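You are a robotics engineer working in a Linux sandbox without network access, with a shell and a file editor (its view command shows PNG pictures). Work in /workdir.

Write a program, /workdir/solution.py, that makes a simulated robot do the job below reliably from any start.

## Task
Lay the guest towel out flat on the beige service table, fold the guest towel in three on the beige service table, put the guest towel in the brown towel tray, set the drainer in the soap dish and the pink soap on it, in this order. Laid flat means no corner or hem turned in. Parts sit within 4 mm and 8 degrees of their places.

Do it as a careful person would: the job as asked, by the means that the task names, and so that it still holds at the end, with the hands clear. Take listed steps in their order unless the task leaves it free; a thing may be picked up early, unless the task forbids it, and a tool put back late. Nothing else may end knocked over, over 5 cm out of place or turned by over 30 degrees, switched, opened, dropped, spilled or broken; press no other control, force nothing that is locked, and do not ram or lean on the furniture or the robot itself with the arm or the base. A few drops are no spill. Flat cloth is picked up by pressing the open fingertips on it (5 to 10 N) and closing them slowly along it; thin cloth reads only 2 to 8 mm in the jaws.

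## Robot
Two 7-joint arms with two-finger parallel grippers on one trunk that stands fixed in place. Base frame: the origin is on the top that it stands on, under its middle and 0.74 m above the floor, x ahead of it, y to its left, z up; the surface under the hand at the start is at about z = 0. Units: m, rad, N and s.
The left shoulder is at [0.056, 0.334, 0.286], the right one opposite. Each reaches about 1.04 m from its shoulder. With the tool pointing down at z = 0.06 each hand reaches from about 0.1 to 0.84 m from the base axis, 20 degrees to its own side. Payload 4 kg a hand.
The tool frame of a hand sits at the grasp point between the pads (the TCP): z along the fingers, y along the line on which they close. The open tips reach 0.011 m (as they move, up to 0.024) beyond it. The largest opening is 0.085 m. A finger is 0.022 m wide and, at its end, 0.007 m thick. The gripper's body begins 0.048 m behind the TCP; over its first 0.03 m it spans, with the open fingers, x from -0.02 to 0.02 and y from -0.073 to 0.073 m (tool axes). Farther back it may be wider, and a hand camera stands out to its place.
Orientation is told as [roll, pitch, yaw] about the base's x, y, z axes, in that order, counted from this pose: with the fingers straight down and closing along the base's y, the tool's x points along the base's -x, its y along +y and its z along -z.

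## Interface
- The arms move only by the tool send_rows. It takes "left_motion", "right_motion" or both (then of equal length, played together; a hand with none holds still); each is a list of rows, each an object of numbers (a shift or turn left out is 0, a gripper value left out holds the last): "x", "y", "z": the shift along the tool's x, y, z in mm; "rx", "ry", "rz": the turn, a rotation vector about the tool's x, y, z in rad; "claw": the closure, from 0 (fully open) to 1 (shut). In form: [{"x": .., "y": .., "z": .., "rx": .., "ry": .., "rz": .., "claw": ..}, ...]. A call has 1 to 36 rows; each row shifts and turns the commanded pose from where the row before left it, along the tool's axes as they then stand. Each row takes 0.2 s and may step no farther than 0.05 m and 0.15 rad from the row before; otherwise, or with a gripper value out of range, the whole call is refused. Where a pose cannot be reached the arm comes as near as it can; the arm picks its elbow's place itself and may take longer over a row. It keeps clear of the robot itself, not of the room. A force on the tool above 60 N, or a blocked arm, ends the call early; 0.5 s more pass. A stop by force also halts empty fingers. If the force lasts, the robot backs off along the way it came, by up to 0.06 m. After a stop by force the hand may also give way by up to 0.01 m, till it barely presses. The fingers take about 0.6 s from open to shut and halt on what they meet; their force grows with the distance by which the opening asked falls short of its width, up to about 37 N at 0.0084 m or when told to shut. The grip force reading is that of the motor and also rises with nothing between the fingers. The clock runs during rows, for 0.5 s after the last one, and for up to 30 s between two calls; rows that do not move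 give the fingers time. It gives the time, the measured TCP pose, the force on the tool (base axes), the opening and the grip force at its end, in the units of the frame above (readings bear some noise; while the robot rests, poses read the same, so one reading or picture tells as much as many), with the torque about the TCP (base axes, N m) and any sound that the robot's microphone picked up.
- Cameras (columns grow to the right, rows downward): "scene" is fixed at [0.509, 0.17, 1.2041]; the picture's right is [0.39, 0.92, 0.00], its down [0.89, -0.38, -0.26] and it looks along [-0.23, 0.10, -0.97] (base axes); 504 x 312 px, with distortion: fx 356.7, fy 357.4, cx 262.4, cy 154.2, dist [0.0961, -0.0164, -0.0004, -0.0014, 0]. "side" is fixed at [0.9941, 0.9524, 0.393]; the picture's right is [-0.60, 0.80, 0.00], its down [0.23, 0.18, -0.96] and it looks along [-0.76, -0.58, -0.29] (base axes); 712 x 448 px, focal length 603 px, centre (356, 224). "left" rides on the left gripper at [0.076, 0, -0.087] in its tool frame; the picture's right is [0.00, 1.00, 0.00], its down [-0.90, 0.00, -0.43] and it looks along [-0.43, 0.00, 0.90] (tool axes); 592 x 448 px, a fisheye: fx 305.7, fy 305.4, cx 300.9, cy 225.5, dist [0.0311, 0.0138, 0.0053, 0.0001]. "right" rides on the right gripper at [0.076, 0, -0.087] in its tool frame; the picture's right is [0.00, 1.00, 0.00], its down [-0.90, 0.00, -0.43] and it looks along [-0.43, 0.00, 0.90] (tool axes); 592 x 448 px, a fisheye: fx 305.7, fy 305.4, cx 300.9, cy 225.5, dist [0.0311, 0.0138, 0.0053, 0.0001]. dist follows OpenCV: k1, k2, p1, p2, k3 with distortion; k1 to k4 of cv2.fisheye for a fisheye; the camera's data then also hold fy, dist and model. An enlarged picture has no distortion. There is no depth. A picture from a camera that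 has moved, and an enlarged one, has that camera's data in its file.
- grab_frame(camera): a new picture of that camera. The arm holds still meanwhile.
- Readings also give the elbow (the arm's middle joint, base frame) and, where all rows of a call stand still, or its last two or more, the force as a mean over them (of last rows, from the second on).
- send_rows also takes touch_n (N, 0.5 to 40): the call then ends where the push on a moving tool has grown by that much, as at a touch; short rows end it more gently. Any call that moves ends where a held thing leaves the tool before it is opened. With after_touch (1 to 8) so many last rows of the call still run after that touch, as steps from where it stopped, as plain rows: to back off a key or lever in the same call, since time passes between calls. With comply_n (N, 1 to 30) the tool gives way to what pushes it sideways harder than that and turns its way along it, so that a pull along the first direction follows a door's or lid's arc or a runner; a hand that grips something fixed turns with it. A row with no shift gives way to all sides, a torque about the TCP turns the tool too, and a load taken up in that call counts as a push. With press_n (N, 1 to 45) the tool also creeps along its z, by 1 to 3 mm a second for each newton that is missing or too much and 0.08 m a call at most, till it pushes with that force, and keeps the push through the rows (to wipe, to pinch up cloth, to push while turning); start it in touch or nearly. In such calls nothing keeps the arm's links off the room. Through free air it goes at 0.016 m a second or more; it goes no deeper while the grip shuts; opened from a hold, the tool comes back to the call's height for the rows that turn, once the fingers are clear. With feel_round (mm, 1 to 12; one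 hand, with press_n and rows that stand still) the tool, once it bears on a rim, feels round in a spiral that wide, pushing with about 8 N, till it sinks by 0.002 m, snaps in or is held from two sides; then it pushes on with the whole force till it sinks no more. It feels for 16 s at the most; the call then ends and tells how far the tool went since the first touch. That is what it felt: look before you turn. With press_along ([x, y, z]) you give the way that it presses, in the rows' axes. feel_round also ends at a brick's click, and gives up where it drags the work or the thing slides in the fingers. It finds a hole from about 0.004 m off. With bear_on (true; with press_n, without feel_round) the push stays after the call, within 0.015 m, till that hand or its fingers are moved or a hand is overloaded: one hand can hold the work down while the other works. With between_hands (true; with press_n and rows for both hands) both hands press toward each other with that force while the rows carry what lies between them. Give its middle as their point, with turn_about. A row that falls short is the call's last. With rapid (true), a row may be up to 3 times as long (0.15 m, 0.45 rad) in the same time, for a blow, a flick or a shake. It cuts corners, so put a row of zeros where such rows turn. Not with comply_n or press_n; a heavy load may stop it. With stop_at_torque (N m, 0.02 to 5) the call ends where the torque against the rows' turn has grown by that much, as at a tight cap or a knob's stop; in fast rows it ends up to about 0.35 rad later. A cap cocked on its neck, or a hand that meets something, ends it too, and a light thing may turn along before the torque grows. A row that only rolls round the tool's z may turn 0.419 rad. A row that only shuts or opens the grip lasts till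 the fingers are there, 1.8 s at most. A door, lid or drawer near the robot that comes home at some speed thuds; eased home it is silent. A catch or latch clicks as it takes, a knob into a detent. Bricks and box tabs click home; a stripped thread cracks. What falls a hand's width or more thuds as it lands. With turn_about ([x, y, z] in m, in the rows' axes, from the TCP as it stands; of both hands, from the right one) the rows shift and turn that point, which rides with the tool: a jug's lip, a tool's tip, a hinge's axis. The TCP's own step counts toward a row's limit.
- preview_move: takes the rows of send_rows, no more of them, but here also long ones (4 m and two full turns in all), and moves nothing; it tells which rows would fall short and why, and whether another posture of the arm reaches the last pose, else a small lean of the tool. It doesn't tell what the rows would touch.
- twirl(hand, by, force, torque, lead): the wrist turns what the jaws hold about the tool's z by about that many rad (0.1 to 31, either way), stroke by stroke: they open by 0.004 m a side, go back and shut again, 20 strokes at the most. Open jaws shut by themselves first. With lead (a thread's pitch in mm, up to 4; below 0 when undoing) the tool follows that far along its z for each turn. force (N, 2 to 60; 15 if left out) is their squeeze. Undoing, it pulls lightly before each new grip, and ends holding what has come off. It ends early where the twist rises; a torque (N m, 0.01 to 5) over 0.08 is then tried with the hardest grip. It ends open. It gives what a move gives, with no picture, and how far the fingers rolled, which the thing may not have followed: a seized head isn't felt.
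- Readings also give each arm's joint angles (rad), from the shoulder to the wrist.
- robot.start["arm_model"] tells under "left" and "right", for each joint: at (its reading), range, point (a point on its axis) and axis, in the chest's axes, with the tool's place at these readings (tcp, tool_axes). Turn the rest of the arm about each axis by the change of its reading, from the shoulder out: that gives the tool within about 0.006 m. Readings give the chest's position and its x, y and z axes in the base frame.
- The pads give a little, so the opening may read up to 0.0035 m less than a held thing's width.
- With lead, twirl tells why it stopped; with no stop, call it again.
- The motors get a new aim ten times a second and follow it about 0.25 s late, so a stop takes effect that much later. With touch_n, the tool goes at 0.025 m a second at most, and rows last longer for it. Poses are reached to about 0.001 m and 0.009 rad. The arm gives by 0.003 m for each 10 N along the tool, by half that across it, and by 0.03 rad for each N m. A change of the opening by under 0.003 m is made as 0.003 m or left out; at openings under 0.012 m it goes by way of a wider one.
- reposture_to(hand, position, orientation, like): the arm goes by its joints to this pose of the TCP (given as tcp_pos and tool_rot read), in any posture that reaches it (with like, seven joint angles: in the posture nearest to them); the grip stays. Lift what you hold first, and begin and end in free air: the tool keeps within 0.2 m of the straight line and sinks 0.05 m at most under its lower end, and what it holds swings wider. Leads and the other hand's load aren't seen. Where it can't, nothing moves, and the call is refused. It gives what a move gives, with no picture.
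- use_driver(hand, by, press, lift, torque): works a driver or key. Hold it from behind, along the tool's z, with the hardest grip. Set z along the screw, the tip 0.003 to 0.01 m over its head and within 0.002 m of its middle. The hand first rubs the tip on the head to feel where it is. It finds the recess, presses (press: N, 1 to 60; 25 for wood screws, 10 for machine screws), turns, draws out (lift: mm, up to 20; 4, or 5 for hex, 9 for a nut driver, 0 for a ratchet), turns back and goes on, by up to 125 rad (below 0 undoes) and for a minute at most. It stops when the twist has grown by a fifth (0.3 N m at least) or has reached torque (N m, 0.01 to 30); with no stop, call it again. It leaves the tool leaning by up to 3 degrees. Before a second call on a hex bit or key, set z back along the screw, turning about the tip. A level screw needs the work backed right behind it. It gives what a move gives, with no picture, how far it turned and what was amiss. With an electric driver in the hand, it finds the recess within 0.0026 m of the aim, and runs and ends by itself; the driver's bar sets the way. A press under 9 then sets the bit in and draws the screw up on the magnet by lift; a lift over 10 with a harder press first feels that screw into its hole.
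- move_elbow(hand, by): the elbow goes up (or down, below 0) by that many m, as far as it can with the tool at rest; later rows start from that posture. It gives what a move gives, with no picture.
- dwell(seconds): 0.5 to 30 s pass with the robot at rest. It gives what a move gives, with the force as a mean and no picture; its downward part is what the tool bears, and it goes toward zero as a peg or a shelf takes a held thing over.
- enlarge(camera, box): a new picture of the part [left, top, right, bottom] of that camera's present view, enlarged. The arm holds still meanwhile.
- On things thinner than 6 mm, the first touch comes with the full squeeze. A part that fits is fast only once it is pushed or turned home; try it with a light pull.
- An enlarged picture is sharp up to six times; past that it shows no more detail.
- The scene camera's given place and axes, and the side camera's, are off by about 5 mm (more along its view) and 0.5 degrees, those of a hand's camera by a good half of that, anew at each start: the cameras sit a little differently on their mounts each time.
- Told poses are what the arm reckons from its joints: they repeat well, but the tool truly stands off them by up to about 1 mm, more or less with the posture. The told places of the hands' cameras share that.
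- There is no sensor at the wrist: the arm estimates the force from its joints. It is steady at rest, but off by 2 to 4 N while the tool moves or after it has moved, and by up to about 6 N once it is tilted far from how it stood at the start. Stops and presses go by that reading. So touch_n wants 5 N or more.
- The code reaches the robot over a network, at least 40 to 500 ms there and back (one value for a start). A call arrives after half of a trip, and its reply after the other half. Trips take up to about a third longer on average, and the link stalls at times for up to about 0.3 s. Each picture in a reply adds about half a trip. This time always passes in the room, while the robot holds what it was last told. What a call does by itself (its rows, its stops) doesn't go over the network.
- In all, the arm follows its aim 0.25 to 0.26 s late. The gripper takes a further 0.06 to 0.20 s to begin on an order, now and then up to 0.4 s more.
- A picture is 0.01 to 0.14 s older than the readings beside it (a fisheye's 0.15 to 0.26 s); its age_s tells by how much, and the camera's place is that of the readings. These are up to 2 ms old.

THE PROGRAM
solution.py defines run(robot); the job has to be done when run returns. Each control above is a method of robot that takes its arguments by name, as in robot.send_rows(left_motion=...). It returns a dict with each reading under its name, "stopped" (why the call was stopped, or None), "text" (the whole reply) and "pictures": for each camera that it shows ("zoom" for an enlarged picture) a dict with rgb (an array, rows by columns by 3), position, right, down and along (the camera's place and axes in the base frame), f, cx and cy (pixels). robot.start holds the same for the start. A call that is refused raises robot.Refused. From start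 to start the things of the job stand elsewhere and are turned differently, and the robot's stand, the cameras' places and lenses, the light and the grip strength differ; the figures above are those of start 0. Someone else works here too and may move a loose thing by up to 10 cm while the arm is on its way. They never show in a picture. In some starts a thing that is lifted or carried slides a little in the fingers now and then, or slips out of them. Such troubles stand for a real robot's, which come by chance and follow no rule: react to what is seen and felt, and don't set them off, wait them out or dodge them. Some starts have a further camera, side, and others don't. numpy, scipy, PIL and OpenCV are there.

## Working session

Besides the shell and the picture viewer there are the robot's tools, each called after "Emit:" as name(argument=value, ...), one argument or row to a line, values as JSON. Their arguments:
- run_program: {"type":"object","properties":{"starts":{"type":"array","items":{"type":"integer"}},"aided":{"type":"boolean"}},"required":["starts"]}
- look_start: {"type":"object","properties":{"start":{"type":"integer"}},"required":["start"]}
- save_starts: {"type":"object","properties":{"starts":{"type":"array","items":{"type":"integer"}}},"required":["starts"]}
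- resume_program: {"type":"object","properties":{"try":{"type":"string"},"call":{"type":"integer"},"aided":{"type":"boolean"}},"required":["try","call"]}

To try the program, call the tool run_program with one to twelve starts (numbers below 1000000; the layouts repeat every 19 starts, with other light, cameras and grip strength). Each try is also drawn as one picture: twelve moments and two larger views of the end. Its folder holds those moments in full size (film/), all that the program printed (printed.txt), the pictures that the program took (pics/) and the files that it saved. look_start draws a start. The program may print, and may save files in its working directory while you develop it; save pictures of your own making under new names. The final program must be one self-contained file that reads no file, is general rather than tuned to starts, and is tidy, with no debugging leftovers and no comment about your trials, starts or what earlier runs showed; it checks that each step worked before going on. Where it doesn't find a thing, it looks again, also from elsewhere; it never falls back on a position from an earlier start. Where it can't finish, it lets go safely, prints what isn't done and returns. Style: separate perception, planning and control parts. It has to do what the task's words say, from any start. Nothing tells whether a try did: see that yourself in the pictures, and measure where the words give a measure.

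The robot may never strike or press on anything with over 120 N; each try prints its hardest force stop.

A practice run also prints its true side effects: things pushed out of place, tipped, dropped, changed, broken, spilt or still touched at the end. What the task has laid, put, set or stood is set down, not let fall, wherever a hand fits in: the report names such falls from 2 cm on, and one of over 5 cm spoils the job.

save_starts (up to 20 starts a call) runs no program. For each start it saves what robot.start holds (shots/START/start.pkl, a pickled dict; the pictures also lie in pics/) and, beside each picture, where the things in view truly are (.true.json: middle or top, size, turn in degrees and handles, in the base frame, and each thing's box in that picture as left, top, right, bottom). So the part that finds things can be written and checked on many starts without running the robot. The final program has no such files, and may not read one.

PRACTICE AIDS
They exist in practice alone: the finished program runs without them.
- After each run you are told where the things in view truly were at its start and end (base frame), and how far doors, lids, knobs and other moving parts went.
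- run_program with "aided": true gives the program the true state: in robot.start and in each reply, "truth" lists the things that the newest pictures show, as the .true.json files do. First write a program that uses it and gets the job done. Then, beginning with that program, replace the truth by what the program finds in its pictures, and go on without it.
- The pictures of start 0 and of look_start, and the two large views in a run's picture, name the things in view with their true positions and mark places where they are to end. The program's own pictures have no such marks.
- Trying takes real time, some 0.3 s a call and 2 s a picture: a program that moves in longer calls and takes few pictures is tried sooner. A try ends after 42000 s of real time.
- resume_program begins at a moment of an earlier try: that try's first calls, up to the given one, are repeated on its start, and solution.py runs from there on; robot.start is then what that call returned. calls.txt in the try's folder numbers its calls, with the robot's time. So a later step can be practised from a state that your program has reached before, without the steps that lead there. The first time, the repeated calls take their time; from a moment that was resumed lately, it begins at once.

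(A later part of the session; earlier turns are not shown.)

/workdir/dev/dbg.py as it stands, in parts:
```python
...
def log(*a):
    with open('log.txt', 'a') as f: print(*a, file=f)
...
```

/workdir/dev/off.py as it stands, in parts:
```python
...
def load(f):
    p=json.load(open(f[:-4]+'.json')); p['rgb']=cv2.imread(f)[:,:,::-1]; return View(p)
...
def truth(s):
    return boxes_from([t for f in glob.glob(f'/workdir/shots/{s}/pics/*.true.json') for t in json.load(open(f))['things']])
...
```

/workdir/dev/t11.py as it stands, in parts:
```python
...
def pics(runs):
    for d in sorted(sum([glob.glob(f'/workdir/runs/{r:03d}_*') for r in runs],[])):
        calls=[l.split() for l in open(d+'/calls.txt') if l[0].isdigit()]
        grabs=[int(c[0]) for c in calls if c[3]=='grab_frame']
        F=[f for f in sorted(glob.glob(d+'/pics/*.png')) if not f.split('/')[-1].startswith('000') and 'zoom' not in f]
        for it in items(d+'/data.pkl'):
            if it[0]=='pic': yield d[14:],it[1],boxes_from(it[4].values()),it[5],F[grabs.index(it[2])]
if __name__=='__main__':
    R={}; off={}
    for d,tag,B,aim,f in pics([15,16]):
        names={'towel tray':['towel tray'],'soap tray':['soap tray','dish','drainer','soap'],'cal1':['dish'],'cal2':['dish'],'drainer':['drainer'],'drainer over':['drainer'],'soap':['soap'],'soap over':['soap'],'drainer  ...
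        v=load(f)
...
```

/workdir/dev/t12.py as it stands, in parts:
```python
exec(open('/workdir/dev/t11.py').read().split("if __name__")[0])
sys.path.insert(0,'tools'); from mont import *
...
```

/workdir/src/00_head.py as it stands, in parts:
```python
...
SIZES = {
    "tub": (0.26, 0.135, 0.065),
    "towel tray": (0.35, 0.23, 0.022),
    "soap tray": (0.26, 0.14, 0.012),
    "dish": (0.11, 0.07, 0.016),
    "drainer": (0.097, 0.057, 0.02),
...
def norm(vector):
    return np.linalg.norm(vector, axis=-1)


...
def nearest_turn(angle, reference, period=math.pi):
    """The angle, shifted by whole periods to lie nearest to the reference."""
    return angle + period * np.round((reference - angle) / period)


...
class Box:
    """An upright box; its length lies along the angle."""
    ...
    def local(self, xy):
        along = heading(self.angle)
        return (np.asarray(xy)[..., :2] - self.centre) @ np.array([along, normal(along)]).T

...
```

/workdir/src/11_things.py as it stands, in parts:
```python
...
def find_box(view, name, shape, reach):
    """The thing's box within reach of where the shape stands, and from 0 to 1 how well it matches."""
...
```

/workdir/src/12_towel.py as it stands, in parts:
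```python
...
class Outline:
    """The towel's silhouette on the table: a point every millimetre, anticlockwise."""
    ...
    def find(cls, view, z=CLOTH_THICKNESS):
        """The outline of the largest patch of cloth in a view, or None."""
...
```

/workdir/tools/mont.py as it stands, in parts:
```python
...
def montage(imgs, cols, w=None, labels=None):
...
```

View /workdir/view/m.jpg

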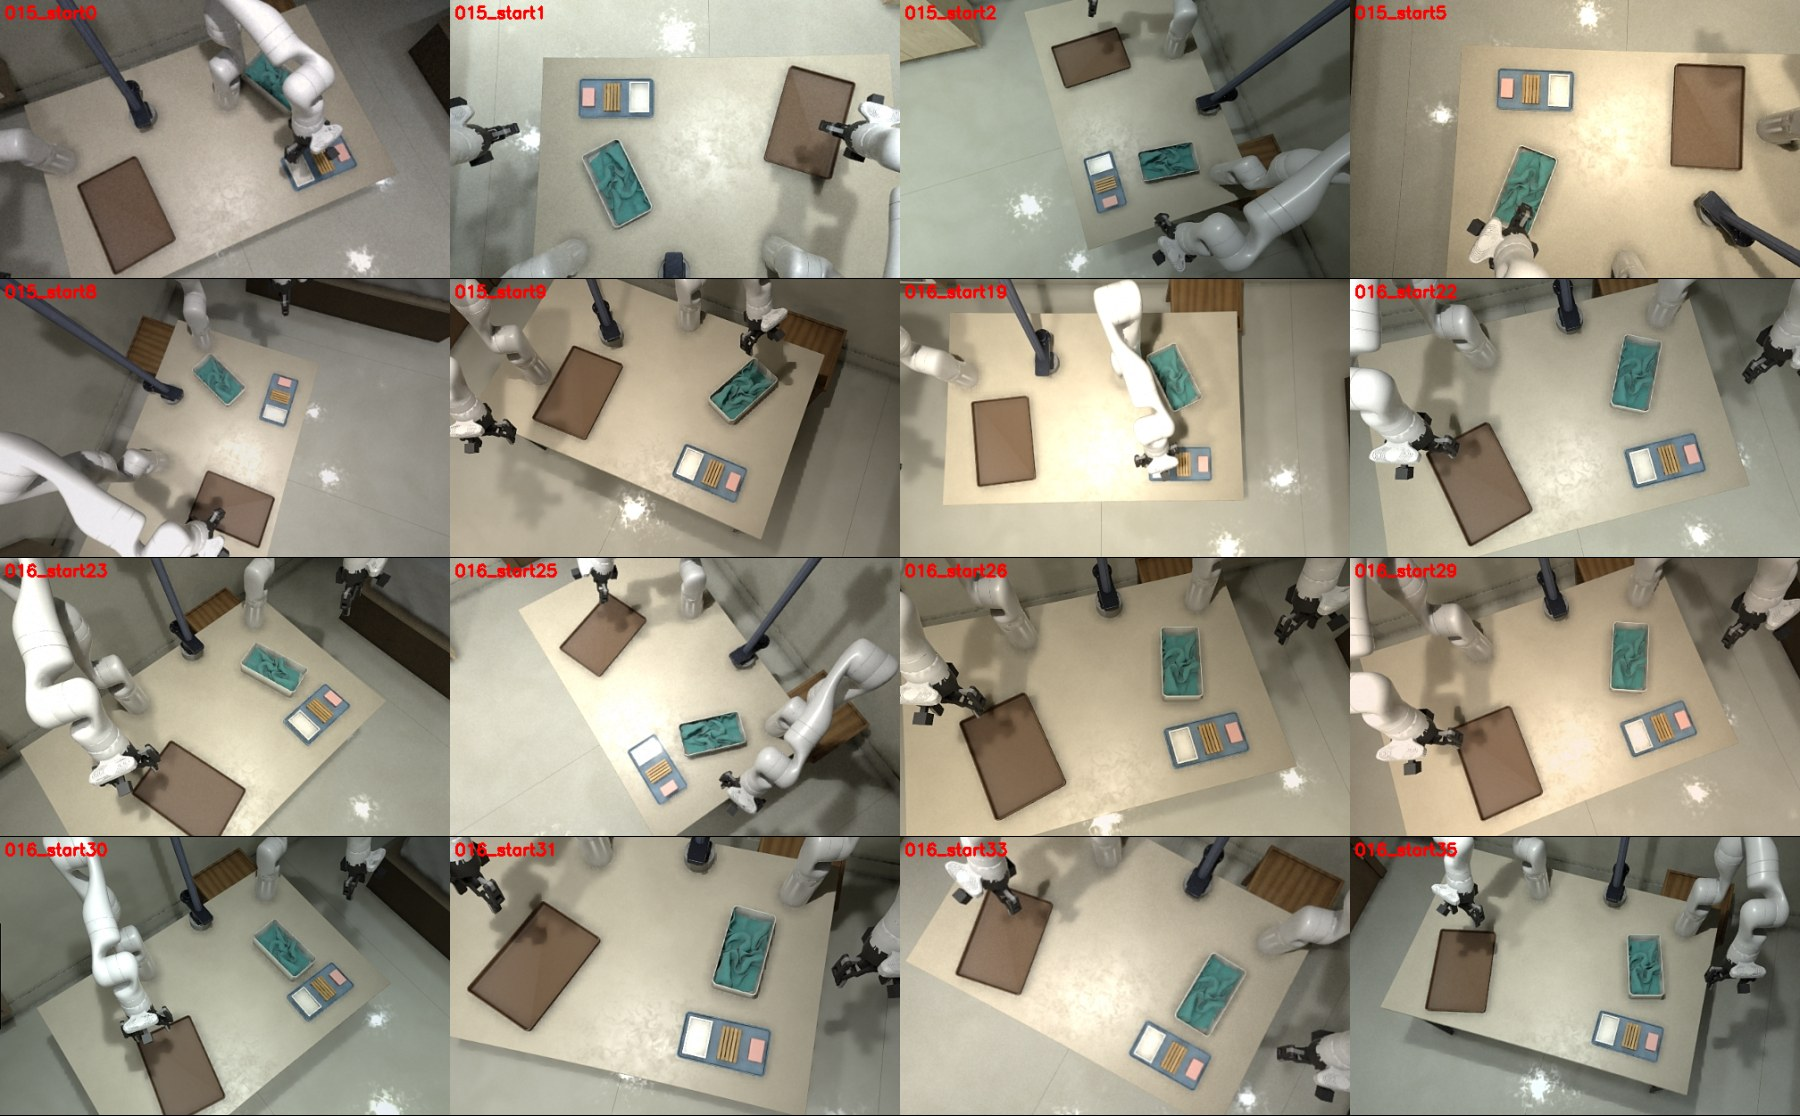

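```bash
cd /workdir && cat > dev/t13.py <<'E'
exec(open('/workdir/dev/t11.py').read().split("if __name__")[0])
full_truth=lambda s: truth(s%19)
rows=[]
for d,tag,B,aim,f in pics([15,16]):
    if tag=='tub':
        v=load(f); b=B['tub']
        out=[]
        for z in (0.03,0.04,0.05):
            o=Outline.find(v,z); out+=[*(b.local(o.box.centre)*1e3), math.degrees(nearest_turn(o.box.angle-b.angle,0)),o.box.length*1e3,o.box.width*1e3]
        rows.append(out+[*b.local(v.place)*1e3])
print(np.array(rows).round(0))
for d in sorted(glob.glob('/workdir/runs/01[3456]_*')):
    s=int(d.split('start')[-1]); B=truth(s%19)
    F=sorted(glob.glob(d+'/pics/*scene.png'))[:2]; line=d[14:]
    for f in F:
        v=load(f)
        for n in ('towel tray','soap tray'):
            t=time.time(); r,sc=find_box(v,n,Box(np.array([0.35,0]),0,*SIZES[n]),0.6); line+=f' | {n[:4]} {norm(r.centre-B[n].centre):.3f} {sc:.2f}'
        o=Outline.find(v,0.04); line+=' | tub '+(f'{norm(o.box.centre-B["tub"].centre):.3f}' if o else 'none')+' ||'
    print(line, round(time.time()-t,1))
E
python3 dev/t13.py
```

```text
[[  1.  -3.  -1. 268. 141.   1.  -1.  -1. 260. 137.   0.   1.  -1. 252. 133. -11.  60.]
 [  5.  -6.  -1. 271. 137.   4.  -6.  -1. 263. 133.   2.  -5.  -1. 255. 129. -47.   3.]
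 [  7.   7.  -1. 274. 138.   7.   5.  -1. 264. 133.   7.   3.  -1. 254. 128.   3. -48.]
 [ -6.   2.   3. 253. 132.  -7.   1.   3. 243. 128.  -7.   1.   3. 234. 123. -20. -10.]
 [  3.   0.  -0. 272. 138.   3.  -1.  -0. 262. 133.   3.  -3.  -0. 252. 128.   3. -49.]
 [ -3.   3.   2. 254. 132.  -3.   2.   2. 247. 128.  -3.   2.   2. 239. 124.  -2. -14.]
 [ -4. -11.  -0. 252. 134.  -4.  -9.  -0. 245. 131.  -4.  -7.  -0. 237. 127. -11.  61.]
 [  6.  -8.  -1. 280. 142.   6.  -6.  -1. 270. 137.   6.  -3.  -1. 259. 132.   2.  50.]
 [ -1.  -3.  -1. 255. 137.  -3.  -3.  -1. 247. 133.  -4.  -3.  -1. 240. 129. -48. -10.]
 [ -0.  -5.  -0. 261. 137.  -0.  -3.  -0. 251. 132.  -1.  -1.  -0. 241. 127.  -4.  49.]
 [ -4.  -8.  -0. 260. 138.  -3.  -6.  -0. 250. 132.  -3.  -4.  -0. 240. 127.   4.  49.]
 [ -3.  -3.   1. 265. 138.  -3.  -2.   1. 255. 133.  -3.   0.   1. 245. 128.  -3.  49.]
 [  6.   6.  -0. 265. 134.   6.   4.  -0. 255. 129.   6.   2.  -0. 246. 124.  -0. -49.]
 [  4.  -4.  -1. 260. 134.   3.  -4.  -1. 251. 129.   2.  -4.  -1. 241. 124. -18.  -9.]
 [  1.  -2.  -0. 260. 136.   1.  -0.  -0. 253. 132.   2.   1.  -0. 245. 128.  10.  59.]
 [ -4.   4.   1. 256. 137.  -4.   2.   1. 246. 131.  -3.  -0.   1. 237. 126.   3. -50.]
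 [  4.  -4.   0. 261. 134.   4.  -3.   0. 255. 131.   3.  -2.   0. 248. 128. -12.  31.]
 [ -6.   2.   2. 251. 132.  -5.   2.   2. 244. 128.  -5.   1.   2. 236. 124.  -2. -15.]]
013_start1 | towe 0.014 0.96 | soap 0.010 0.79 | tub 0.011 || | towe 0.014 0.92 | soap 0.011 0.79 | tub 0.011 || 0.1
013_start10 | towe 0.008 0.98 | soap 0.012 0.80 | tub 0.014 || | towe 0.008 0.98 | soap 0.012 0.80 | tub 0.014 || 0.1
013_start12 | towe 0.012 0.74 | soap 0.010 0.75 | tub 0.015 || | towe 0.011 0.68 | soap 0.010 0.75 | tub 0.015 || 0.1
013_start14 | towe 0.012 0.93 | soap 0.111 0.46 | tub 0.026 || | towe 0.012 0.55 | soap 0.020 0.57 | tub 0.026 || 0.1
013_start16 | towe 0.012 0.77 | soap 0.010 0.70 | tub 0.010 || | towe 0.009 0.62 | soap 0.010 0.75 | tub 0.010 || 0.1
013_start18 | towe 0.008 0.95 | soap 0.006 0.81 | tub 0.003 || | towe 0.009 0.87 | soap 0.006 0.81 | tub 0.004 || 0.1
013_start2 | towe 0.013 0.68 | soap 0.016 0.71 | tub 0.017 || | towe 0.013 0.88 | soap 0.016 0.71 | tub 0.018 || 0.1
013_start3 | towe 0.014 0.96 | soap 0.017 0.79 | tub 0.020 || | towe 0.014 0.94 | soap 0.017 0.80 | tub 0.021 || 0.1
013_start4 | towe 0.014 0.96 | soap 0.014 0.75 | tub 0.019 || | towe 0.014 0.93 | soap 0.015 0.74 | tub 0.019 || 0.1
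013_start5 | towe 0.005 0.45 | soap 0.012 0.81 | tub 0.010 || | towe 0.008 0.97 | soap 0.012 0.83 | tub 0.010 || 0.1
013_start7 | towe 0.007 0.88 | soap 0.004 0.54 | tub 0.020 || | towe 0.007 0.63 | soap 0.004 0.65 | tub 0.004 || 0.1
013_start9 | towe 0.006 0.91 | soap 0.006 0.78 | tub 0.010 || | towe 0.006 0.98 | soap 0.006 0.80 | tub 0.012 || 0.1
014_start1 | towe 0.014 0.96 | soap 0.010 0.79 | tub 0.011 || | towe 0.014 0.92 | soap 0.011 0.79 | tub 0.011 || 0.1
014_start11 | towe 0.012 0.86 | soap 0.009 0.65 | tub 0.031 || | towe 0.011 0.72 | soap 0.009 0.65 | tub 0.001 || 0.1
014_start12 | towe 0.012 0.74 | soap 0.010 0.75 | tub 0.015 || | towe 0.011 0.68 | soap 0.010 0.75 | tub 0.015 || 0.1
014_start13 | towe 0.009 0.98 | soap 0.005 0.79 | tub 0.008 || | towe 0.009 0.98 | soap 0.005 0.78 | tub 0.008 || 0.1
014_start15 | towe 0.005 0.75 | soap 0.009 0.71 | tub 0.005 || | towe 0.007 0.69 | soap 0.009 0.69 | tub 0.006 || 0.1
014_start17 | towe 0.008 0.69 | soap 0.007 0.50 | tub 0.001 || | towe 0.009 0.53 | soap 0.006 0.67 | tub 0.001 || 0.1
014_start2 | towe 0.013 0.68 | soap 0.016 0.71 | tub 0.017 || | towe 0.013 0.88 | soap 0.016 0.71 | tub 0.018 || 0.1
014_start3 | towe 0.014 0.96 | soap 0.017 0.79 | tub 0.020 || | towe 0.014 0.94 | soap 0.017 0.80 | tub 0.021 || 0.1
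014_start4 | towe 0.014 0.96 | soap 0.014 0.75 | tub 0.019 || | towe 0.014 0.93 | soap 0.015 0.74 | tub 0.019 || 0.1
014_start5 | towe 0.005 0.45 | soap 0.012 0.81 | tub 0.010 || | towe 0.008 0.97 | soap 0.012 0.83 | tub 0.010 || 0.1
014_start6 | towe 0.012 0.95 | soap 0.013 0.43 | tub 0.013 || | towe 0.012 0.55 | soap 0.013 0.69 | tub 0.013 || 0.1
014_start8 | towe 0.003 0.94 | soap 0.094 0.53 | tub 0.002 || | towe 0.003 0.89 | soap 0.004 0.67 | tub 0.002 || 0.1
015_start0 | towe 0.006 0.62 | soap 0.002 0.77 | tub 0.009 || | towe 0.004 0.92 | soap 0.002 0.58 | tub 0.006 || 0.1
015_start1 | towe 0.014 0.96 | soap 0.010 0.79 | tub 0.011 || | towe 0.014 0.92 | soap 0.010 0.79 | tub 0.011 || 0.1
015_start2 | towe 0.013 0.68 | soap 0.016 0.71 | tub 0.017 || | towe 0.013 0.88 | soap 0.016 0.71 | tub 0.018 || 0.1
015_start5 | towe 0.005 0.45 | soap 0.012 0.81 | tub 0.010 || | towe 0.008 0.96 | soap 0.012 0.83 | tub 0.010 || 0.1
015_start8 | towe 0.003 0.94 | soap 0.094 0.53 | tub 0.002 || | towe 0.003 0.88 | soap 0.005 0.67 | tub 0.002 || 0.1
015_start9 | towe 0.006 0.91 | soap 0.006 0.78 | tub 0.010 || | towe 0.006 0.97 | soap 0.006 0.80 | tub 0.012 || 0.1
016_start19 | towe 0.012 0.64 | soap 0.008 0.59 | tub 0.009 || | towe 0.011 0.94 | soap 0.007 0.46 | tub 0.004 || 0.1
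016_start22 | towe 0.016 0.98 | soap 0.014 0.80 | tub 0.015 || | towe 0.016 0.89 | soap 0.014 0.80 | tub 0.017 || 0.1
016_start23 | towe 0.003 0.78 | soap 0.002 0.75 | tub 0.036 || | towe 0.004 0.74 | soap 0.003 0.75 | tub 0.010 || 0.1
016_start25 | towe 0.014 0.96 | soap 0.016 0.53 | tub 0.034 || | towe 0.015 0.94 | soap 0.016 0.64 | tub 0.019 || 0.1
016_start26 | towe 0.008 0.98 | soap 0.013 0.79 | tub 0.012 || | towe 0.008 0.97 | soap 0.013 0.79 | tub 0.011 || 0.1
016_start29 | towe 0.019 0.96 | soap 0.015 0.81 | tub 0.010 || | towe 0.018 0.93 | soap 0.015 0.80 | tub 0.010 || 0.1
016_start30 | towe 0.008 0.72 | soap 0.003 0.76 | tub 0.008 || | towe 0.008 0.65 | soap 0.003 0.77 | tub 0.008 || 0.1
016_start31 | towe 0.009 0.95 | soap 0.008 0.79 | tub 0.004 || | towe 0.009 0.97 | soap 0.008 0.79 | tub 0.004 || 0.1
016_start33 | towe 0.008 0.96 | soap 0.009 0.76 | tub 0.008 || | towe 0.008 0.89 | soap 0.009 0.80 | tub 0.008 || 0.1
016_start35 | towe 0.008 0.96 | soap 0.006 0.80 | tub 0.009 || | towe 0.008 0.96 | soap 0.006 0.79 | tub 0.009 || 0.1
016_start37 | towe 0.006 0.96 | soap 0.008 0.75 | tub 0.007 || | towe 0.006 0.96 | soap 0.008 0.75 | tub 0.007 || 0.1
016_start9 | towe 0.006 0.91 | soap 0.006 0.78 | tub 0.010 || | towe 0.006 0.98 | soap 0.006 0.80 | tub 0.012 || 0.1
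```

```bash
cd /workdir && grep -h -A2 "pinch \[" runs/014_start{1,2,3,4}/log.txt | cut -c1-170 | grep -v "^--" | head -90; grep -h "own_corners" -r start0/pics/*.json shots/0/pics/*.json | head -1 | cut -c1-1500
```

```text
     pinch [9] touch z 0.0094 dt 2.8 [(0.0147, 0.0152, 43.5)]
     lifted [(0.0143, 40.3)]
     !! [12] miss 0.004 None {'left': (array([ 0.56 , -0.09 ,  0.035,  1.571,  0.   ,  0.   ,  0.   ]), 0.0136, [-0.3, -0.7, 0.8])} t: 38.2 | left_tcp_pos: [0.5626, -0.09
     pinch [23] touch z 0.0132 0.0019 dt 6.7 [(0.0144, 0.0077, 42.0), (0.0079, 0.0081, 38.3)]
     !! [24] miss 0.006 None {'left': (array([ 0.6  , -0.052,  0.045,  2.594,  0.   ,  0.   ,  0.   ]), 0.0071, [-1.2, -0.7, 0.2]), 'right': (array([ 0.315, -0.107,  0.04
     lifted [(0.0071, 39.3), (0.0081, 37.3)]
     pinch [39] touch z 0.0005 0.0016 dt 6.3 [(0.0031, 0.0077, 7.0), (0.0039, 0.0056, 10.4)]
     tighten dt 1.0 [(0.0077, 7.6), (0.0056, 10.1)]
     !! [41] miss 0.004 None {'left': (array([ 0.407, -0.037,  0.045,  1.136,  0.   ,  0.   ,  0.   ]), 0.0071, [1.3, -2.5, 1.9]), 'right': (array([ 0.201, -0.146,  0.045
     pinch [56] touch z -0.0001 0.0039 dt 6.5 [(0.0028, 0.004, 43.8), (0.0059, 0.0053, 9.5)]
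     tighten dt 0.9 [(0.004, 43.5), (0.0053, 9.8)]
     lifted [(0.004, 44.4), (0.0053, 9.0)]
     pinch [73] touch z 0.0003 0.0035 dt 6.4 [(0.0027, 0.0059, 6.2), (0.0057, 0.004, 43.4)]
     tighten dt 0.9 [(0.0059, 6.1), (0.004, 44.1)]
     lifted [(0.0059, 5.0), (0.004, 43.5)]
     pinch [92] touch z 0.0007 0.0001 dt 6.5 [(0.0039, 0.004, 43.1), (0.0034, 0.0053, 5.2)]
     tighten dt 0.9 [(0.004, 43.8), (0.0053, 5.6)]
     !! [94] miss 0.004 None {'right': (array([ 0.635, -0.206,  0.045,  1.563,  0.   ,  0.   ,  0.   ]), 0.004, [-1.1, -0.4, 0.2]), 'left': (array([0.627, 0.027, 0.045, 1
     pinch [107] touch z 0.0004 0.0013 dt 2.9 [(0.0026, 0.004, 43.8), (0.0038, 0.004, 44.3)]
     lifted [(0.004, 43.7), (0.004, 44.3)]
     release [110] {'left': 0.004, 'right': 0.004}
     pinch [125] touch z 0.0005 -0.0001 dt 6.5 [(0.0026, 0.004, 43.6), (0.0046, 0.0068, 9.4)]
     tighten dt 0.9 [(0.004, 43.9), (0.0068, 9.1)]
     lifted [(0.004, 43.8), (0.0031, 44.0)]
     pinch [140] touch z 0.0006 -0.0003 dt 6.5 [(0.0029, 0.004, 43.8), (0.0032, 0.0047, 4.4)]
     tighten dt 0.9 [(0.004, 43.4), (0.0047, 4.4)]
     lifted [(0.004, 43.5), (0.0025, 43.8)]
     pinch [9] touch z 0.0099 dt 2.1 [(0.0159, 0.0136, 20.1)]
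     lifted [(0.0112, 19.2)]
     release [12] {'left': 0.01}
     pinch [23] touch z 0.0005 0.0038 dt 2.9 [(0.0027, 0.0048, 22.0), (0.0059, 0.0112, 20.3)]
     !! [24] miss 0.005 None {'left': (array([ 0.3  , -0.103,  0.045,  2.549,  0.   ,  0.   ,  0.   ]), 0.0048, [-1.7, -1.6, -0.2]), 'right': (array([ 0.43 , -0.21 ,  0.0
     lifted [(0.0048, 22.1), (0.0108, 19.2)]
     pinch [39] touch z 0.0005 -0.0003 dt 6.5 [(0.0033, 0.0072, 7.1), (0.0029, 0.0064, 13.3)]
     tighten dt 0.9 [(0.0072, 6.6), (0.0064, 12.3)]
     !! [41] miss 0.006 None {'right': (array([0.46 , 0.082, 0.045, 3.154, 0.   , 0.   , 0.   ]), 0.0064, [-5.9, -0.7, -1.1]), 'left': (array([0.251, 0.081, 0.045, 1.583,
     pinch [57] touch z 0.0008 -0.0036 dt 2.7 [(0.0038, 0.006, 15.3), (-0.0002, 0.0104, 21.7)]
     lifted [(0.006, 14.8), (0.01, 21.4)]
     pull [60] 0.430 -> 0.493 None [(0.01, [1.4, 0.4, -1.2]), (0.0056, [-1.9, -1.0, -0.4])]
     pinch [73] touch z 0.0014 0.003 dt 6.6 [(0.0039, 0.0096, 20.2), (0.0059, 0.0084, 6.1)]
     tighten dt 0.8 [(0.0096, 20.3), (0.0084, 5.6)]
     lifted [(0.0048, 22.2), (0.0044, 21.5)]
     pinch [90] touch z -0.0001 0.0029 dt 2.3 [(0.0026, 0.0056, 15.6), (0.0049, 0.0048, 22.0)]
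     lifted [(0.0052, 14.9), (0.0044, 21.7)]
     release [93] {'left': 0.0052, 'right': 0.0044}
     pinch [106] touch z 0.0025 dt 2.1 [(0.0049, 0.0116, 20.1)]
     lifted [(0.0112, 18.7)]
     release [109] {'left': 0.0072}
     pinch [120] touch z 0.0033 0.0043 dt 2.9 [(0.0062, 0.0096, 19.6), (0.0065, 0.006, 14.2)]
     lifted [(0.0068, 12.5), (0.0056, 13.4)]
     !! [122] miss 0.004 None {'left': (array([ 0.317,  0.074,  0.455,  3.011,  0.071, -0.071,  0.   ]), 0.0068, [-0.4, -1.4, -1.4]), 'right': (array([0.569, 0.041, 0.455
     pinch [136] touch z 0.0012 0.0002 dt 2.8 [(0.0036, 0.0096, 20.4), (0.0031, 0.0068, 19.6)]
     !! [137] miss 0.006 None {'right': (array([0.447, 0.066, 0.045, 3.366, 0.   , 0.   , 0.   ]), 0.0088, [1.7, -0.4, -0.5]), 'left': (array([0.217, 0.026, 0.045, 3.366,
     lifted [(0.0088, 17.8), (0.0068, 19.2)]
     pinch [152] touch z 0.0068 0.0009 dt 2.3 [(0.0077, 0.0048, 21.8), (0.0042, 0.0064, 21.3)]
     !! [153] miss 0.006 stopped in row 1 (right hand): the held thing left the tool; the commanded pose is now the measured one {'left': (array([ 0.636, -0.228,  0.045, 
     lifted [(0.0048, 21.8), (0.0072, 22.0)]
     pinch [168] touch z -0.0035 0.001 dt 1.9 [(-0.0003, 0.0064, 8.8), (0.0044, 0.0076, 17.6)]
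     tighten dt 0.9 [(0.0064, 9.4), (0.0076, 18.0)]
     !! [170] miss 0.005 None {'left': (array([ 0.392, -0.027,  0.045,  3.353,  0.   ,  0.   ,  0.   ]), 0.0064, [-0.1, -0.6, -0.6]), 'right': (array([ 0.441, -0.267,  0.
     pinch [185] touch z 0.0055 0.0003 dt 2.3 [(0.0084, 0.0076, 18.7), (0.0032, 0.0052, 21.5)]
     !! [186] miss 0.008 None {'left': (array([ 0.642, -0.066,  0.045, -0.269,  0.096, -0.027,  0.   ]), 0.0056, [0.0, -0.9, -1.2]), 'right': (array([0.249, 0.045, 0.045,
     lifted [(0.0056, 13.9), (0.0048, 21.3)]
     pinch [199] touch z -0.0002 0.0018 dt 6.3 [(0.0027, 0.0084, 5.4), (0.005, 0.0068, 7.2)]
     tighten dt 0.9 [(0.0084, 4.8), (0.0068, 7.6)]
     lifted [(0.0076, 3.1), (0.0044, 21.7)]
     pinch [9] touch z 0.0108 dt 3.3 [(0.0166, 0.0173, 34.0)]
     !! [10] miss 0.005 None {'right': (array([0.309, 0.155, 0.07 , 4.259, 0.   , 0.   , 0.   ]), 0.0156, [-0.7, -0.7, -0.2])} t: 33.1 | left_tcp_pos: [0.4065, 0.4381, 0.
     lifted [(0.0156, 27.7)]
     pinch [32] touch z 0.0052 0.0153 dt 3.1 [(0.0051, 0.012, 29.7), (0.0142, 0.0048, 35.8)]
     !! [33] miss 0.005 None {'left': (array([ 0.299, -0.114,  0.045,  2.745,  0.   ,  0.   ,  0.   ]), 0.0113, [0.9, 0.0, -2.1]), 'right': (array([ 0.508, -0.205,  0.045
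     lifted [(0.0113, 26.9), (0.0043, 36.2)]
     pinch [50] touch z 0.0012 0.0003 dt 3.5 [(0.0026, 0.0043, 36.0), (0.0024, 0.0043, 35.7)]
     !! [51] miss 0.006 None {'left': (array([0.321, 0.02 , 0.045, 4.694, 0.   , 0.   , 0.   ]), 0.0043, [2.3, 0.5, -2.0]), 'right': (array([ 0.349, -0.325,  0.045,  4.42
     lifted [(0.0043, 36.3), (0.0043, 36.1)]
     pinch [66] touch z 0.0007 0.0047 dt 6.5 [(0.0024, 0.0079, 9.4), (0.0072, 0.0053, 7.0)]
     tighten dt 0.9 [(0.0079, 9.3), (0.0053, 6.1)]
     lifted [(0.0072, 6.9), (0.0053, 6.2)]
     pinch [85] touch z 0.0005 -0.0002 dt 3.1 [(0.0026, 0.0048, 21.7), (0.0027, 0.0043, 35.6)]
     !! [86] miss 0.005 None {'right': (array([ 0.563, -0.137,  0.045,  5.217,  0.   ,  0.   ,  0.   ]), 0.0048, [-0.9, 0.3, -0.1]), 'left': (array([0.454, 0.067, 0.045, 
     lifted [(0.0048, 21.0), (0.0043, 36.1)]
     pinch [99] touch z 0.002 0.0069 dt 6.5 [(0.0065, 0.0029, 35.8), (0.0079, 0.0041, 9.1)]
     tighten dt 0.8 [(0.0029, 35.8), (0.0041, 8.4)]
     lifted [(0.0024, 35.5), (0.0041, 7.8)]
     pinch [118] touch z 0.0005 0.0004 dt 6.5 [(0.0024, 0.0079, 7.9), (0.0029, 0.0072, 5.9)]
     tighten dt 0.9 [(0.0079, 7.2), (0.0072, 5.8)]
     !! [120] miss 0.005 None {'right': (array([ 0.624, -0.239,  0.045,  4.907,  0.   ,  0.   ,  0.   ]), 0.0043, [-0.5, 0.9, -0.3]), 'left': (array([ 0.581, -0.008,  0.0
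     pinch [133] touch z 0.0023 0.0062 dt 6.6 [(0.0044, 0.0079, 19.8), (0.0073, 0.0024, 7.9)]
     tighten dt 0.9 [(0.0079, 19.4), (0.0024, 8.2)]
     lifted [(0.0041, 5.1), (0.0019, 7.4)]
{"time_s": 0.0, "things": [{"name": "guest towel", "centre": [0.077, 0.527, 0.024], "corners": [[0.141, 0.628, 0.007], [-0.057, 0.533, 0.031], [-0.012, 0.42, 0.048], [0.207, 0.539, 0.023]], "top_z": 0.062, "own_corners": [[0.2, 0.541, 0.007], [0.141, 0.628, 0.007], [-0.047, 0.54, 0.024], [-0.012, 0.42, 0.048]], "lies_open": 0.27, "box": [79, -34, 276, 187]}, {"name": "beige service table", "top": [0.18, 0.2, 0.0], "size": [1.2, 0.78], "yaw": 90.0}, {"name": "towel tray", "top": [0.324, -0.174, 0.004], "size": [0.222, 0.342], "yaw": 96.0}, {"name": "soap drainer", "centre": [0.43, 0.564, 0.014], "size": [0.097, 0.057, 0.02], "yaw": 180.0, "tilt": 0, "foot_top_z": [0.004, 0.024], "box": [220, 278, 262, 329]}, {"name": "guest soap", "centre": [0.43, 0.644, 0.015], "size": [0.066, 0.042, 0.022], "yaw": 180.0, "tilt": 0, "foot_top_z": [0.004, 0.026], "box": [275, 287, 302, 323]}, {"name": "laundry tub", "centre": [0.075, 0.529, 0.033], "size": [0.135, 0.26, 0.065], "yaw": 115.0, "tilt": 0, "foot_top_z": [0.0, 0.065], "box": [68, -52, 286, 200]}, {"name": "brown towel tray", "centre": [0.324, -0.174, 0.011], "size": [0.23, 0.35, 0.022], "yaw": 96.0, "tilt": 0, "foot_top_z": [0.0, 0.022], "box": [-69, 152, 12, 312]}, {"name": "soap tray", "centre": [0.43, 0.55, 0.006], "size": [0.26, 0.14, 0.012], "yaw": 90.0, "tilt": 0, "foot_top_z": [0.0, 0.012], "box": [156, 265, 312, 333]}]}
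```

```bash
cd /workdir && ls runs/014_start2 runs/016_start19; grep -l "steps farther" runs/014*/printed.txt runs/014*/log.txt; grep -h "steps farther" runs/014*/printed.txt | cut -c1-600; f=$(grep -l "steps farther" runs/014*/printed.txt | head -1); d=$(dirname $f); grep -n -i -B3 -A3 "refus" $d/calls.txt | cut -c1-260 | head -30; grep -B6 -A3 "steps farther" $d/log.txt | cut -c1-300
```

```text
runs/014_start2:
calls.txt
data.pkl
film
film.png
log.txt
pics
printed.txt
side_1_092a.jpg
side_1_092b.jpg
side_1_092c.jpg
solution.py
top_00.jpg
top_01.jpg
top_02.jpg
top_03.jpg
top_04.jpg
top_05.jpg
top_06.jpg
top_07.jpg
top_08.jpg
top_09.jpg
top_10.jpg
top_11.jpg
top_12.jpg
top_13.jpg

runs/016_start19:
calls.txt
data.pkl
film
film.png
log.txt
pics
printed.txt
solution.py
runs/014_start3/printed.txt
flat True 4 59; flat True 1 92; flat True 1 126; setback 4 send_rows was refused: row 1 steps farther than a row can; nothing moved
```

```bash
cd /workdir && tail -22 runs/014_start3/log.txt | cut -c1-420; grep -n "" runs/014_start3/calls.txt | sed -n 128,150p | cut -c1-200
```

```text
     !! [151] miss 0.007 None {'right': (array([ 0.305, -0.363,  0.455,  3.796,  0.099, -0.013,  0.   ]), 0.006, [4.7, 4.0, -0.9]), 'left': (array([ 0.628, -0.115,  0.455,  3.796,  0.472, -0.37 ,  0.   ]), 0.0043, [-1.3, -4.5, 0.8])} t: 352.9 | left_tcp_pos: [0.6117, -0.1102, 0.4772] | left_tool_rot: [0.595, 0.146, -2.449] | left_wrist_force: [-1.3, -4.5, 0.8] | left_wrist_torque: [0.25, 0.23, -0.37
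     pull [152] 0.399 -> 0.4 stopped in row 4 (left hand): the force on the tool changed by as much as was asked; the commanded pose now lies on the row's line, as far along as the tool got [(0.0043, [-0.2, -3.8, -2.2]), (0.006, [4.2, 3.2, -1.1])]
     !! [154] miss 0.007 None {'left': (array([ 0.556, -0.178,  0.012,  3.512,  0.186,  0.072,  0.   ]), 0.0041, [-1.0, -0.1, 5.2]), 'right': (array([ 0.192, -0.329,  0.012,  3.545, -0.46 , -0.196,  0.   ]), 0.0048, [3.1, 2.4, 4.5])} t: 360.8 | left_tcp_pos: [0.5553, -0.1805, 0.0419] | left_tool_rot: [0.003, 0.212, -2.766] | left_wrist_force: [-1.0, -0.1, 5.2] | left_wrist_torque: [-0.02, 0.58, 0.18
     release [154] {'left': 0.0041, 'right': 0.0048}
     !! [155] miss 0.005 None {'left': (array([ 0.556, -0.178,  0.012,  3.512,  0.186,  0.072,  0.05 ]), 0.0499, [3.4, -1.2, -2.2]), 'right': (array([ 0.192, -0.329,  0.012,  3.545, -0.46 , -0.196,  0.05 ]), 0.0497, [0.4, 0.6, 0.2])} t: 362.5 | left_tcp_pos: [0.5527, -0.1773, 0.0322] | left_tool_rot: [-0.002, 0.197, -2.777] | left_wrist_force: [3.4, -1.2, -2.2] | left_wrist_torque: [0.23, 0.34, 0.14
[158] t=367.5 wall=3293 area 0.1116 box 0.450x0.277 open 0.94 top 0.034 sides [0.263 0.445 0.221 0.433] cz [0.003 0.003 0.003 0.003] 
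     plan cpu 1.0 corner dist [0.024, 0.038] {'r': (array([ 0.501, -0.002,  0.005,  6.431,  0.   ,  0.   ]), array([ 0.143, -0.154,  0.012,  3.796, -0.238, -0.183])), 'l': (array([ 0.124, -0.137,  0.005,  3.651,  0.   ,  0.   ]), array([0.468, 0.096, 0.012, 0.654, 0.   , 0.   ]))}
     pinch [165] touch z 0.0005 -0.0005 dt 6.5 [(0.0022, 0.0043, 36.1), (0.0027, 0.0067, 10.9)]
     tighten dt 0.9 [(0.0043, 36.1), (0.0067, 11.1)]
     lifted [(0.0041, 35.9), (0.0043, 35.8)]
     !! [168] miss 0.004 None {'right': (array([ 0.308, -0.361,  0.455,  3.796,  0.099, -0.012,  0.   ]), 0.0041, [0.6, 0.2, -1.1]), 'left': (array([ 0.625, -0.117,  0.455,  0.654,  0.47 , -0.372,  0.   ]), 0.0043, [2.7, -0.7, -3.1])} t: 399.0 | left_tcp_pos: [0.6132, -0.1124, 0.4769] | left_tool_rot: [-0.587, -0.143, 0.693] | left_wrist_force: [2.7, -0.7, -3.1] | left_wrist_torque: [-0.16, 0.01, -0.
     pull [169] 0.397 -> 0.414 stopped in row 5 (left hand): the force on the tool changed by as much as was asked; the commanded pose now lies on the row's line, as far along as the tool got [(0.0043, [-0.4, -2.0, -2.9]), (0.0041, [2.3, 2.3, -0.4])]
     !! [171] miss 0.005 None {'left': (array([0.467, 0.095, 0.012, 0.649, 0.   , 0.   , 0.   ]), 0.0043, [0.5, -3.3, 0.7]), 'right': (array([ 0.143, -0.153,  0.012,  3.808, -0.236, -0.185,  0.   ]), 0.0043, [2.1, -1.1, 3.6])} t: 406.2 | left_tcp_pos: [0.4668, 0.0996, 0.0374] | left_tool_rot: [0.002, 0.0, 0.651] | left_wrist_force: [0.5, -3.3, 0.7] | left_wrist_torque: [0.02, 0.29, 0.16] | left
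     release [171] {'left': 0.0043, 'right': 0.0043}
[175] t=412.7 wall=3593 area 0.1222 box 0.458x0.280 open 1.0 top 0.015 sides [0.27  0.444 0.272 0.449] cz [0.007 0.009 0.01  0.008] FLAT
     no plan [array([ 0.128, -0.146]), array([ 0.275, -0.328])]
     plan cpu 0.1 corner dist [0.014, 0.024] {'r': (array([ 0.618, -0.056,  0.005,  5.411,  0.   ,  0.   ]), array([ 0.431, -0.212,  0.02 ,  5.411,  0.   , -0.   ])), 'l': (array([0.469, 0.122, 0.005, 5.411, 0.   , 0.   ]), array([ 0.282, -0.035,  0.02 ,  5.411,  0.   , -0.   ]))}
     pinch [182] touch z 0.0033 0.0025 dt 6.9 [(0.0031, 0.0, 12.0), (0.0027, 0.0024, 14.9)]
     tighten dt 0.9 [(0.0, 12.3), (0.0024, 14.6)]
     !! [184] miss 0.005 None {'right': (array([ 0.6  , -0.061,  0.03 ,  5.411,  0.   , -0.   ,  0.   ]), 0.0, [0.8, -0.7, -0.1]), 'left': (array([ 0.453,  0.115,  0.03 ,  5.411,  0.   , -0.   ,  0.   ]), 0.0024, [3.0, -0.2, 0.2])} t: 434.3 | left_tcp_pos: [0.4519, 0.115, 0.0524] | left_tool_rot: [0.002, 0.001, -0.874] | left_wrist_force: [3.0, -0.2, 0.2] | left_wrist_torque: [-0.06, 0.36, 0.02] | l
     SETBACK a pinch came up empty {'left': 0.0024, 'right': 0.0}
     release [184] {'left': 0.0024, 'right': 0.0}
128:128 297.2 s grab_frame
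129:129 297.5 s grab_frame
130:130 299.9 s send_rows
131:131 302.0 s send_rows
132:132 304.0 s send_rows
133:133 310.6 s send_rows
134:134 311.5 s send_rows
135:135 312.5 s send_rows
136:136 314.4 s send_rows
137:137 315.9 s send_rows
138:138 317.2 s send_rows
139:139 321.1 s reposture_to
140:140 324.9 s reposture_to
141:141 327.8 s send_rows
142:142 327.9 s grab_frame
143:143 334.7 s send_rows
144:144 334.9 s grab_frame
145:145 335.2 s grab_frame
146:146 336.5 s send_rows
147:147 338.6 s send_rows
148:148 340.7 s send_rows
149:149 347.4 s send_rows
150:150 348.3 s send_rows
```

```bash
cd /workdir && grep -h "EVENT" runs/01[56]*/log.txt | cut -c1-200; grep -l EVENT runs/01[56]*/log.txt; for d in runs/013_*; do echo $d; grep -B6 "TRAY" $d/log.txt | grep -E "pinch|lifted|TRAY|release" | cut -c1-220; done; python3 - <<'E'
import sys,glob,cv2
sys.path.insert(0,'tools'); from mont import *
ims=[]
for d in sorted(glob.glob('runs/013_*')):
    if 'TRAY' not in open(d+'/log.txt').read(): continue
    F=sorted(glob.glob(d+'/top_*.jpg'))[-3:]
    ims+=[cv2.imread(f) for f in F]
cv2.imwrite('view/m.jpg',montage(ims,6,300),[1,88])
E
```

```text
EVENT moved guest soap at soap over [-0.001 -0.08   0.     0.     0.   ]
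EVENT moved guest towel at drainer carried [-0.004 -0.002  0.     0.     0.   ]
EVENT moved laundry tub at drainer carried [-0.004 -0.001  0.     0.     0.   ]
EVENT the load slipped out of the fingers
EVENT the load slipped out of the fingers
EVENT moved guest soap at soap over [-0.068 -0.054  0.     0.     0.   ]
runs/016_start19/log.txt
runs/016_start30/log.txt
runs/016_start35/log.txt
runs/016_start37/log.txt
runs/016_start9/log.txt
runs/013_start1
runs/013_start10
     pinch [85] touch z 0.0054 dt 2.2 [(0.0101, 0.0112, 32.0)]
     lifted [(0.0102, 29.8)]
     release [89] {'right': 0.0096}
  TRAY [[0.151, -0.011], [-0.122, -0.003], [-0.125, 0.067], [0.139, 0.045]] [-0.132 -0.083] [0.164 0.079]
runs/013_start12
runs/013_start14
     pinch [137] touch z 0.0062 dt 2.4 [(0.0104, 0.0132, 29.3)]
     lifted [(0.0124, 29.1)]
     release [141] {'right': 0.012}
  TRAY [[0.135, -0.04], [-0.112, -0.061], [-0.113, -0.009], [0.135, 0.088]] [-0.132 -0.098] [0.173 0.107]
runs/013_start16
     pinch [96] touch z 0.0061 dt 2.6 [(0.0096, 0.0049, 44.9)]
     lifted [(0.0043, 44.9)]
     release [100] {'right': 0.0036}
  TRAY [[0.116, 0.033], [-0.104, 0.009], [-0.1, 0.012], [0.109, 0.067]] [-0.184 -0.105] [0.118 0.093]
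runs/013_start18
     pinch [85] touch z 0.0111 dt 3.0 [(0.0146, 0.0124, 24.4)]
     lifted [(0.0112, 21.4)]
     release [89] {'right': 0.0089}
  TRAY [[-0.127, 0.053], [0.136, 0.052], [0.147, -0.014], [-0.118, -0.019]] [-0.135 -0.088] [0.165 0.07 ]
runs/013_start2
     pinch [194] touch z 0.004 dt 3.0 [(0.0085, 0.0128, 19.8)]
     lifted [(0.0124, 18.7)]
     release [198] {'right': 0.0116}
  TRAY [[0.13, -0.063], [-0.146, -0.047], [-0.108, 0.06], [0.141, 0.057]] [-0.155 -0.079] [0.144 0.09 ]
runs/013_start3
     pinch [175] touch z 0.0033 dt 3.0 [(0.0081, 0.0103, 33.2)]
     lifted [(0.0103, 31.9)]
     release [179] {'right': 0.0101}
  TRAY [[-0.117, 0.169], [-0.048, -0.029], [0.134, -0.015], [-0.133, -0.015]] [-0.152 -0.08 ] [0.141 0.17 ]
runs/013_start4
     pinch [160] touch z 0.0065 dt 3.1 [(0.011, 0.0109, 23.7)]
     lifted [(0.0104, 22.8)]
     release [164] {'right': 0.0096}
  TRAY [[0.131, 0.018], [-0.122, -0.031], [-0.126, -0.043], [0.137, -0.037]] [-0.173 -0.076] [0.136 0.092]
runs/013_start5
runs/013_start7
runs/013_start9
     pinch [138] touch z 0.0005 dt 3.1 [(0.0053, 0.0092, 37.4)]
     lifted [(0.0088, 36.9)]
     release [142] {'left': 0.008}
  TRAY [[0.12, 0.063], [-0.14, 0.027], [-0.165, 0.158], [-0.042, -0.039]] [-0.178 -0.079] [0.138 0.166]
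```

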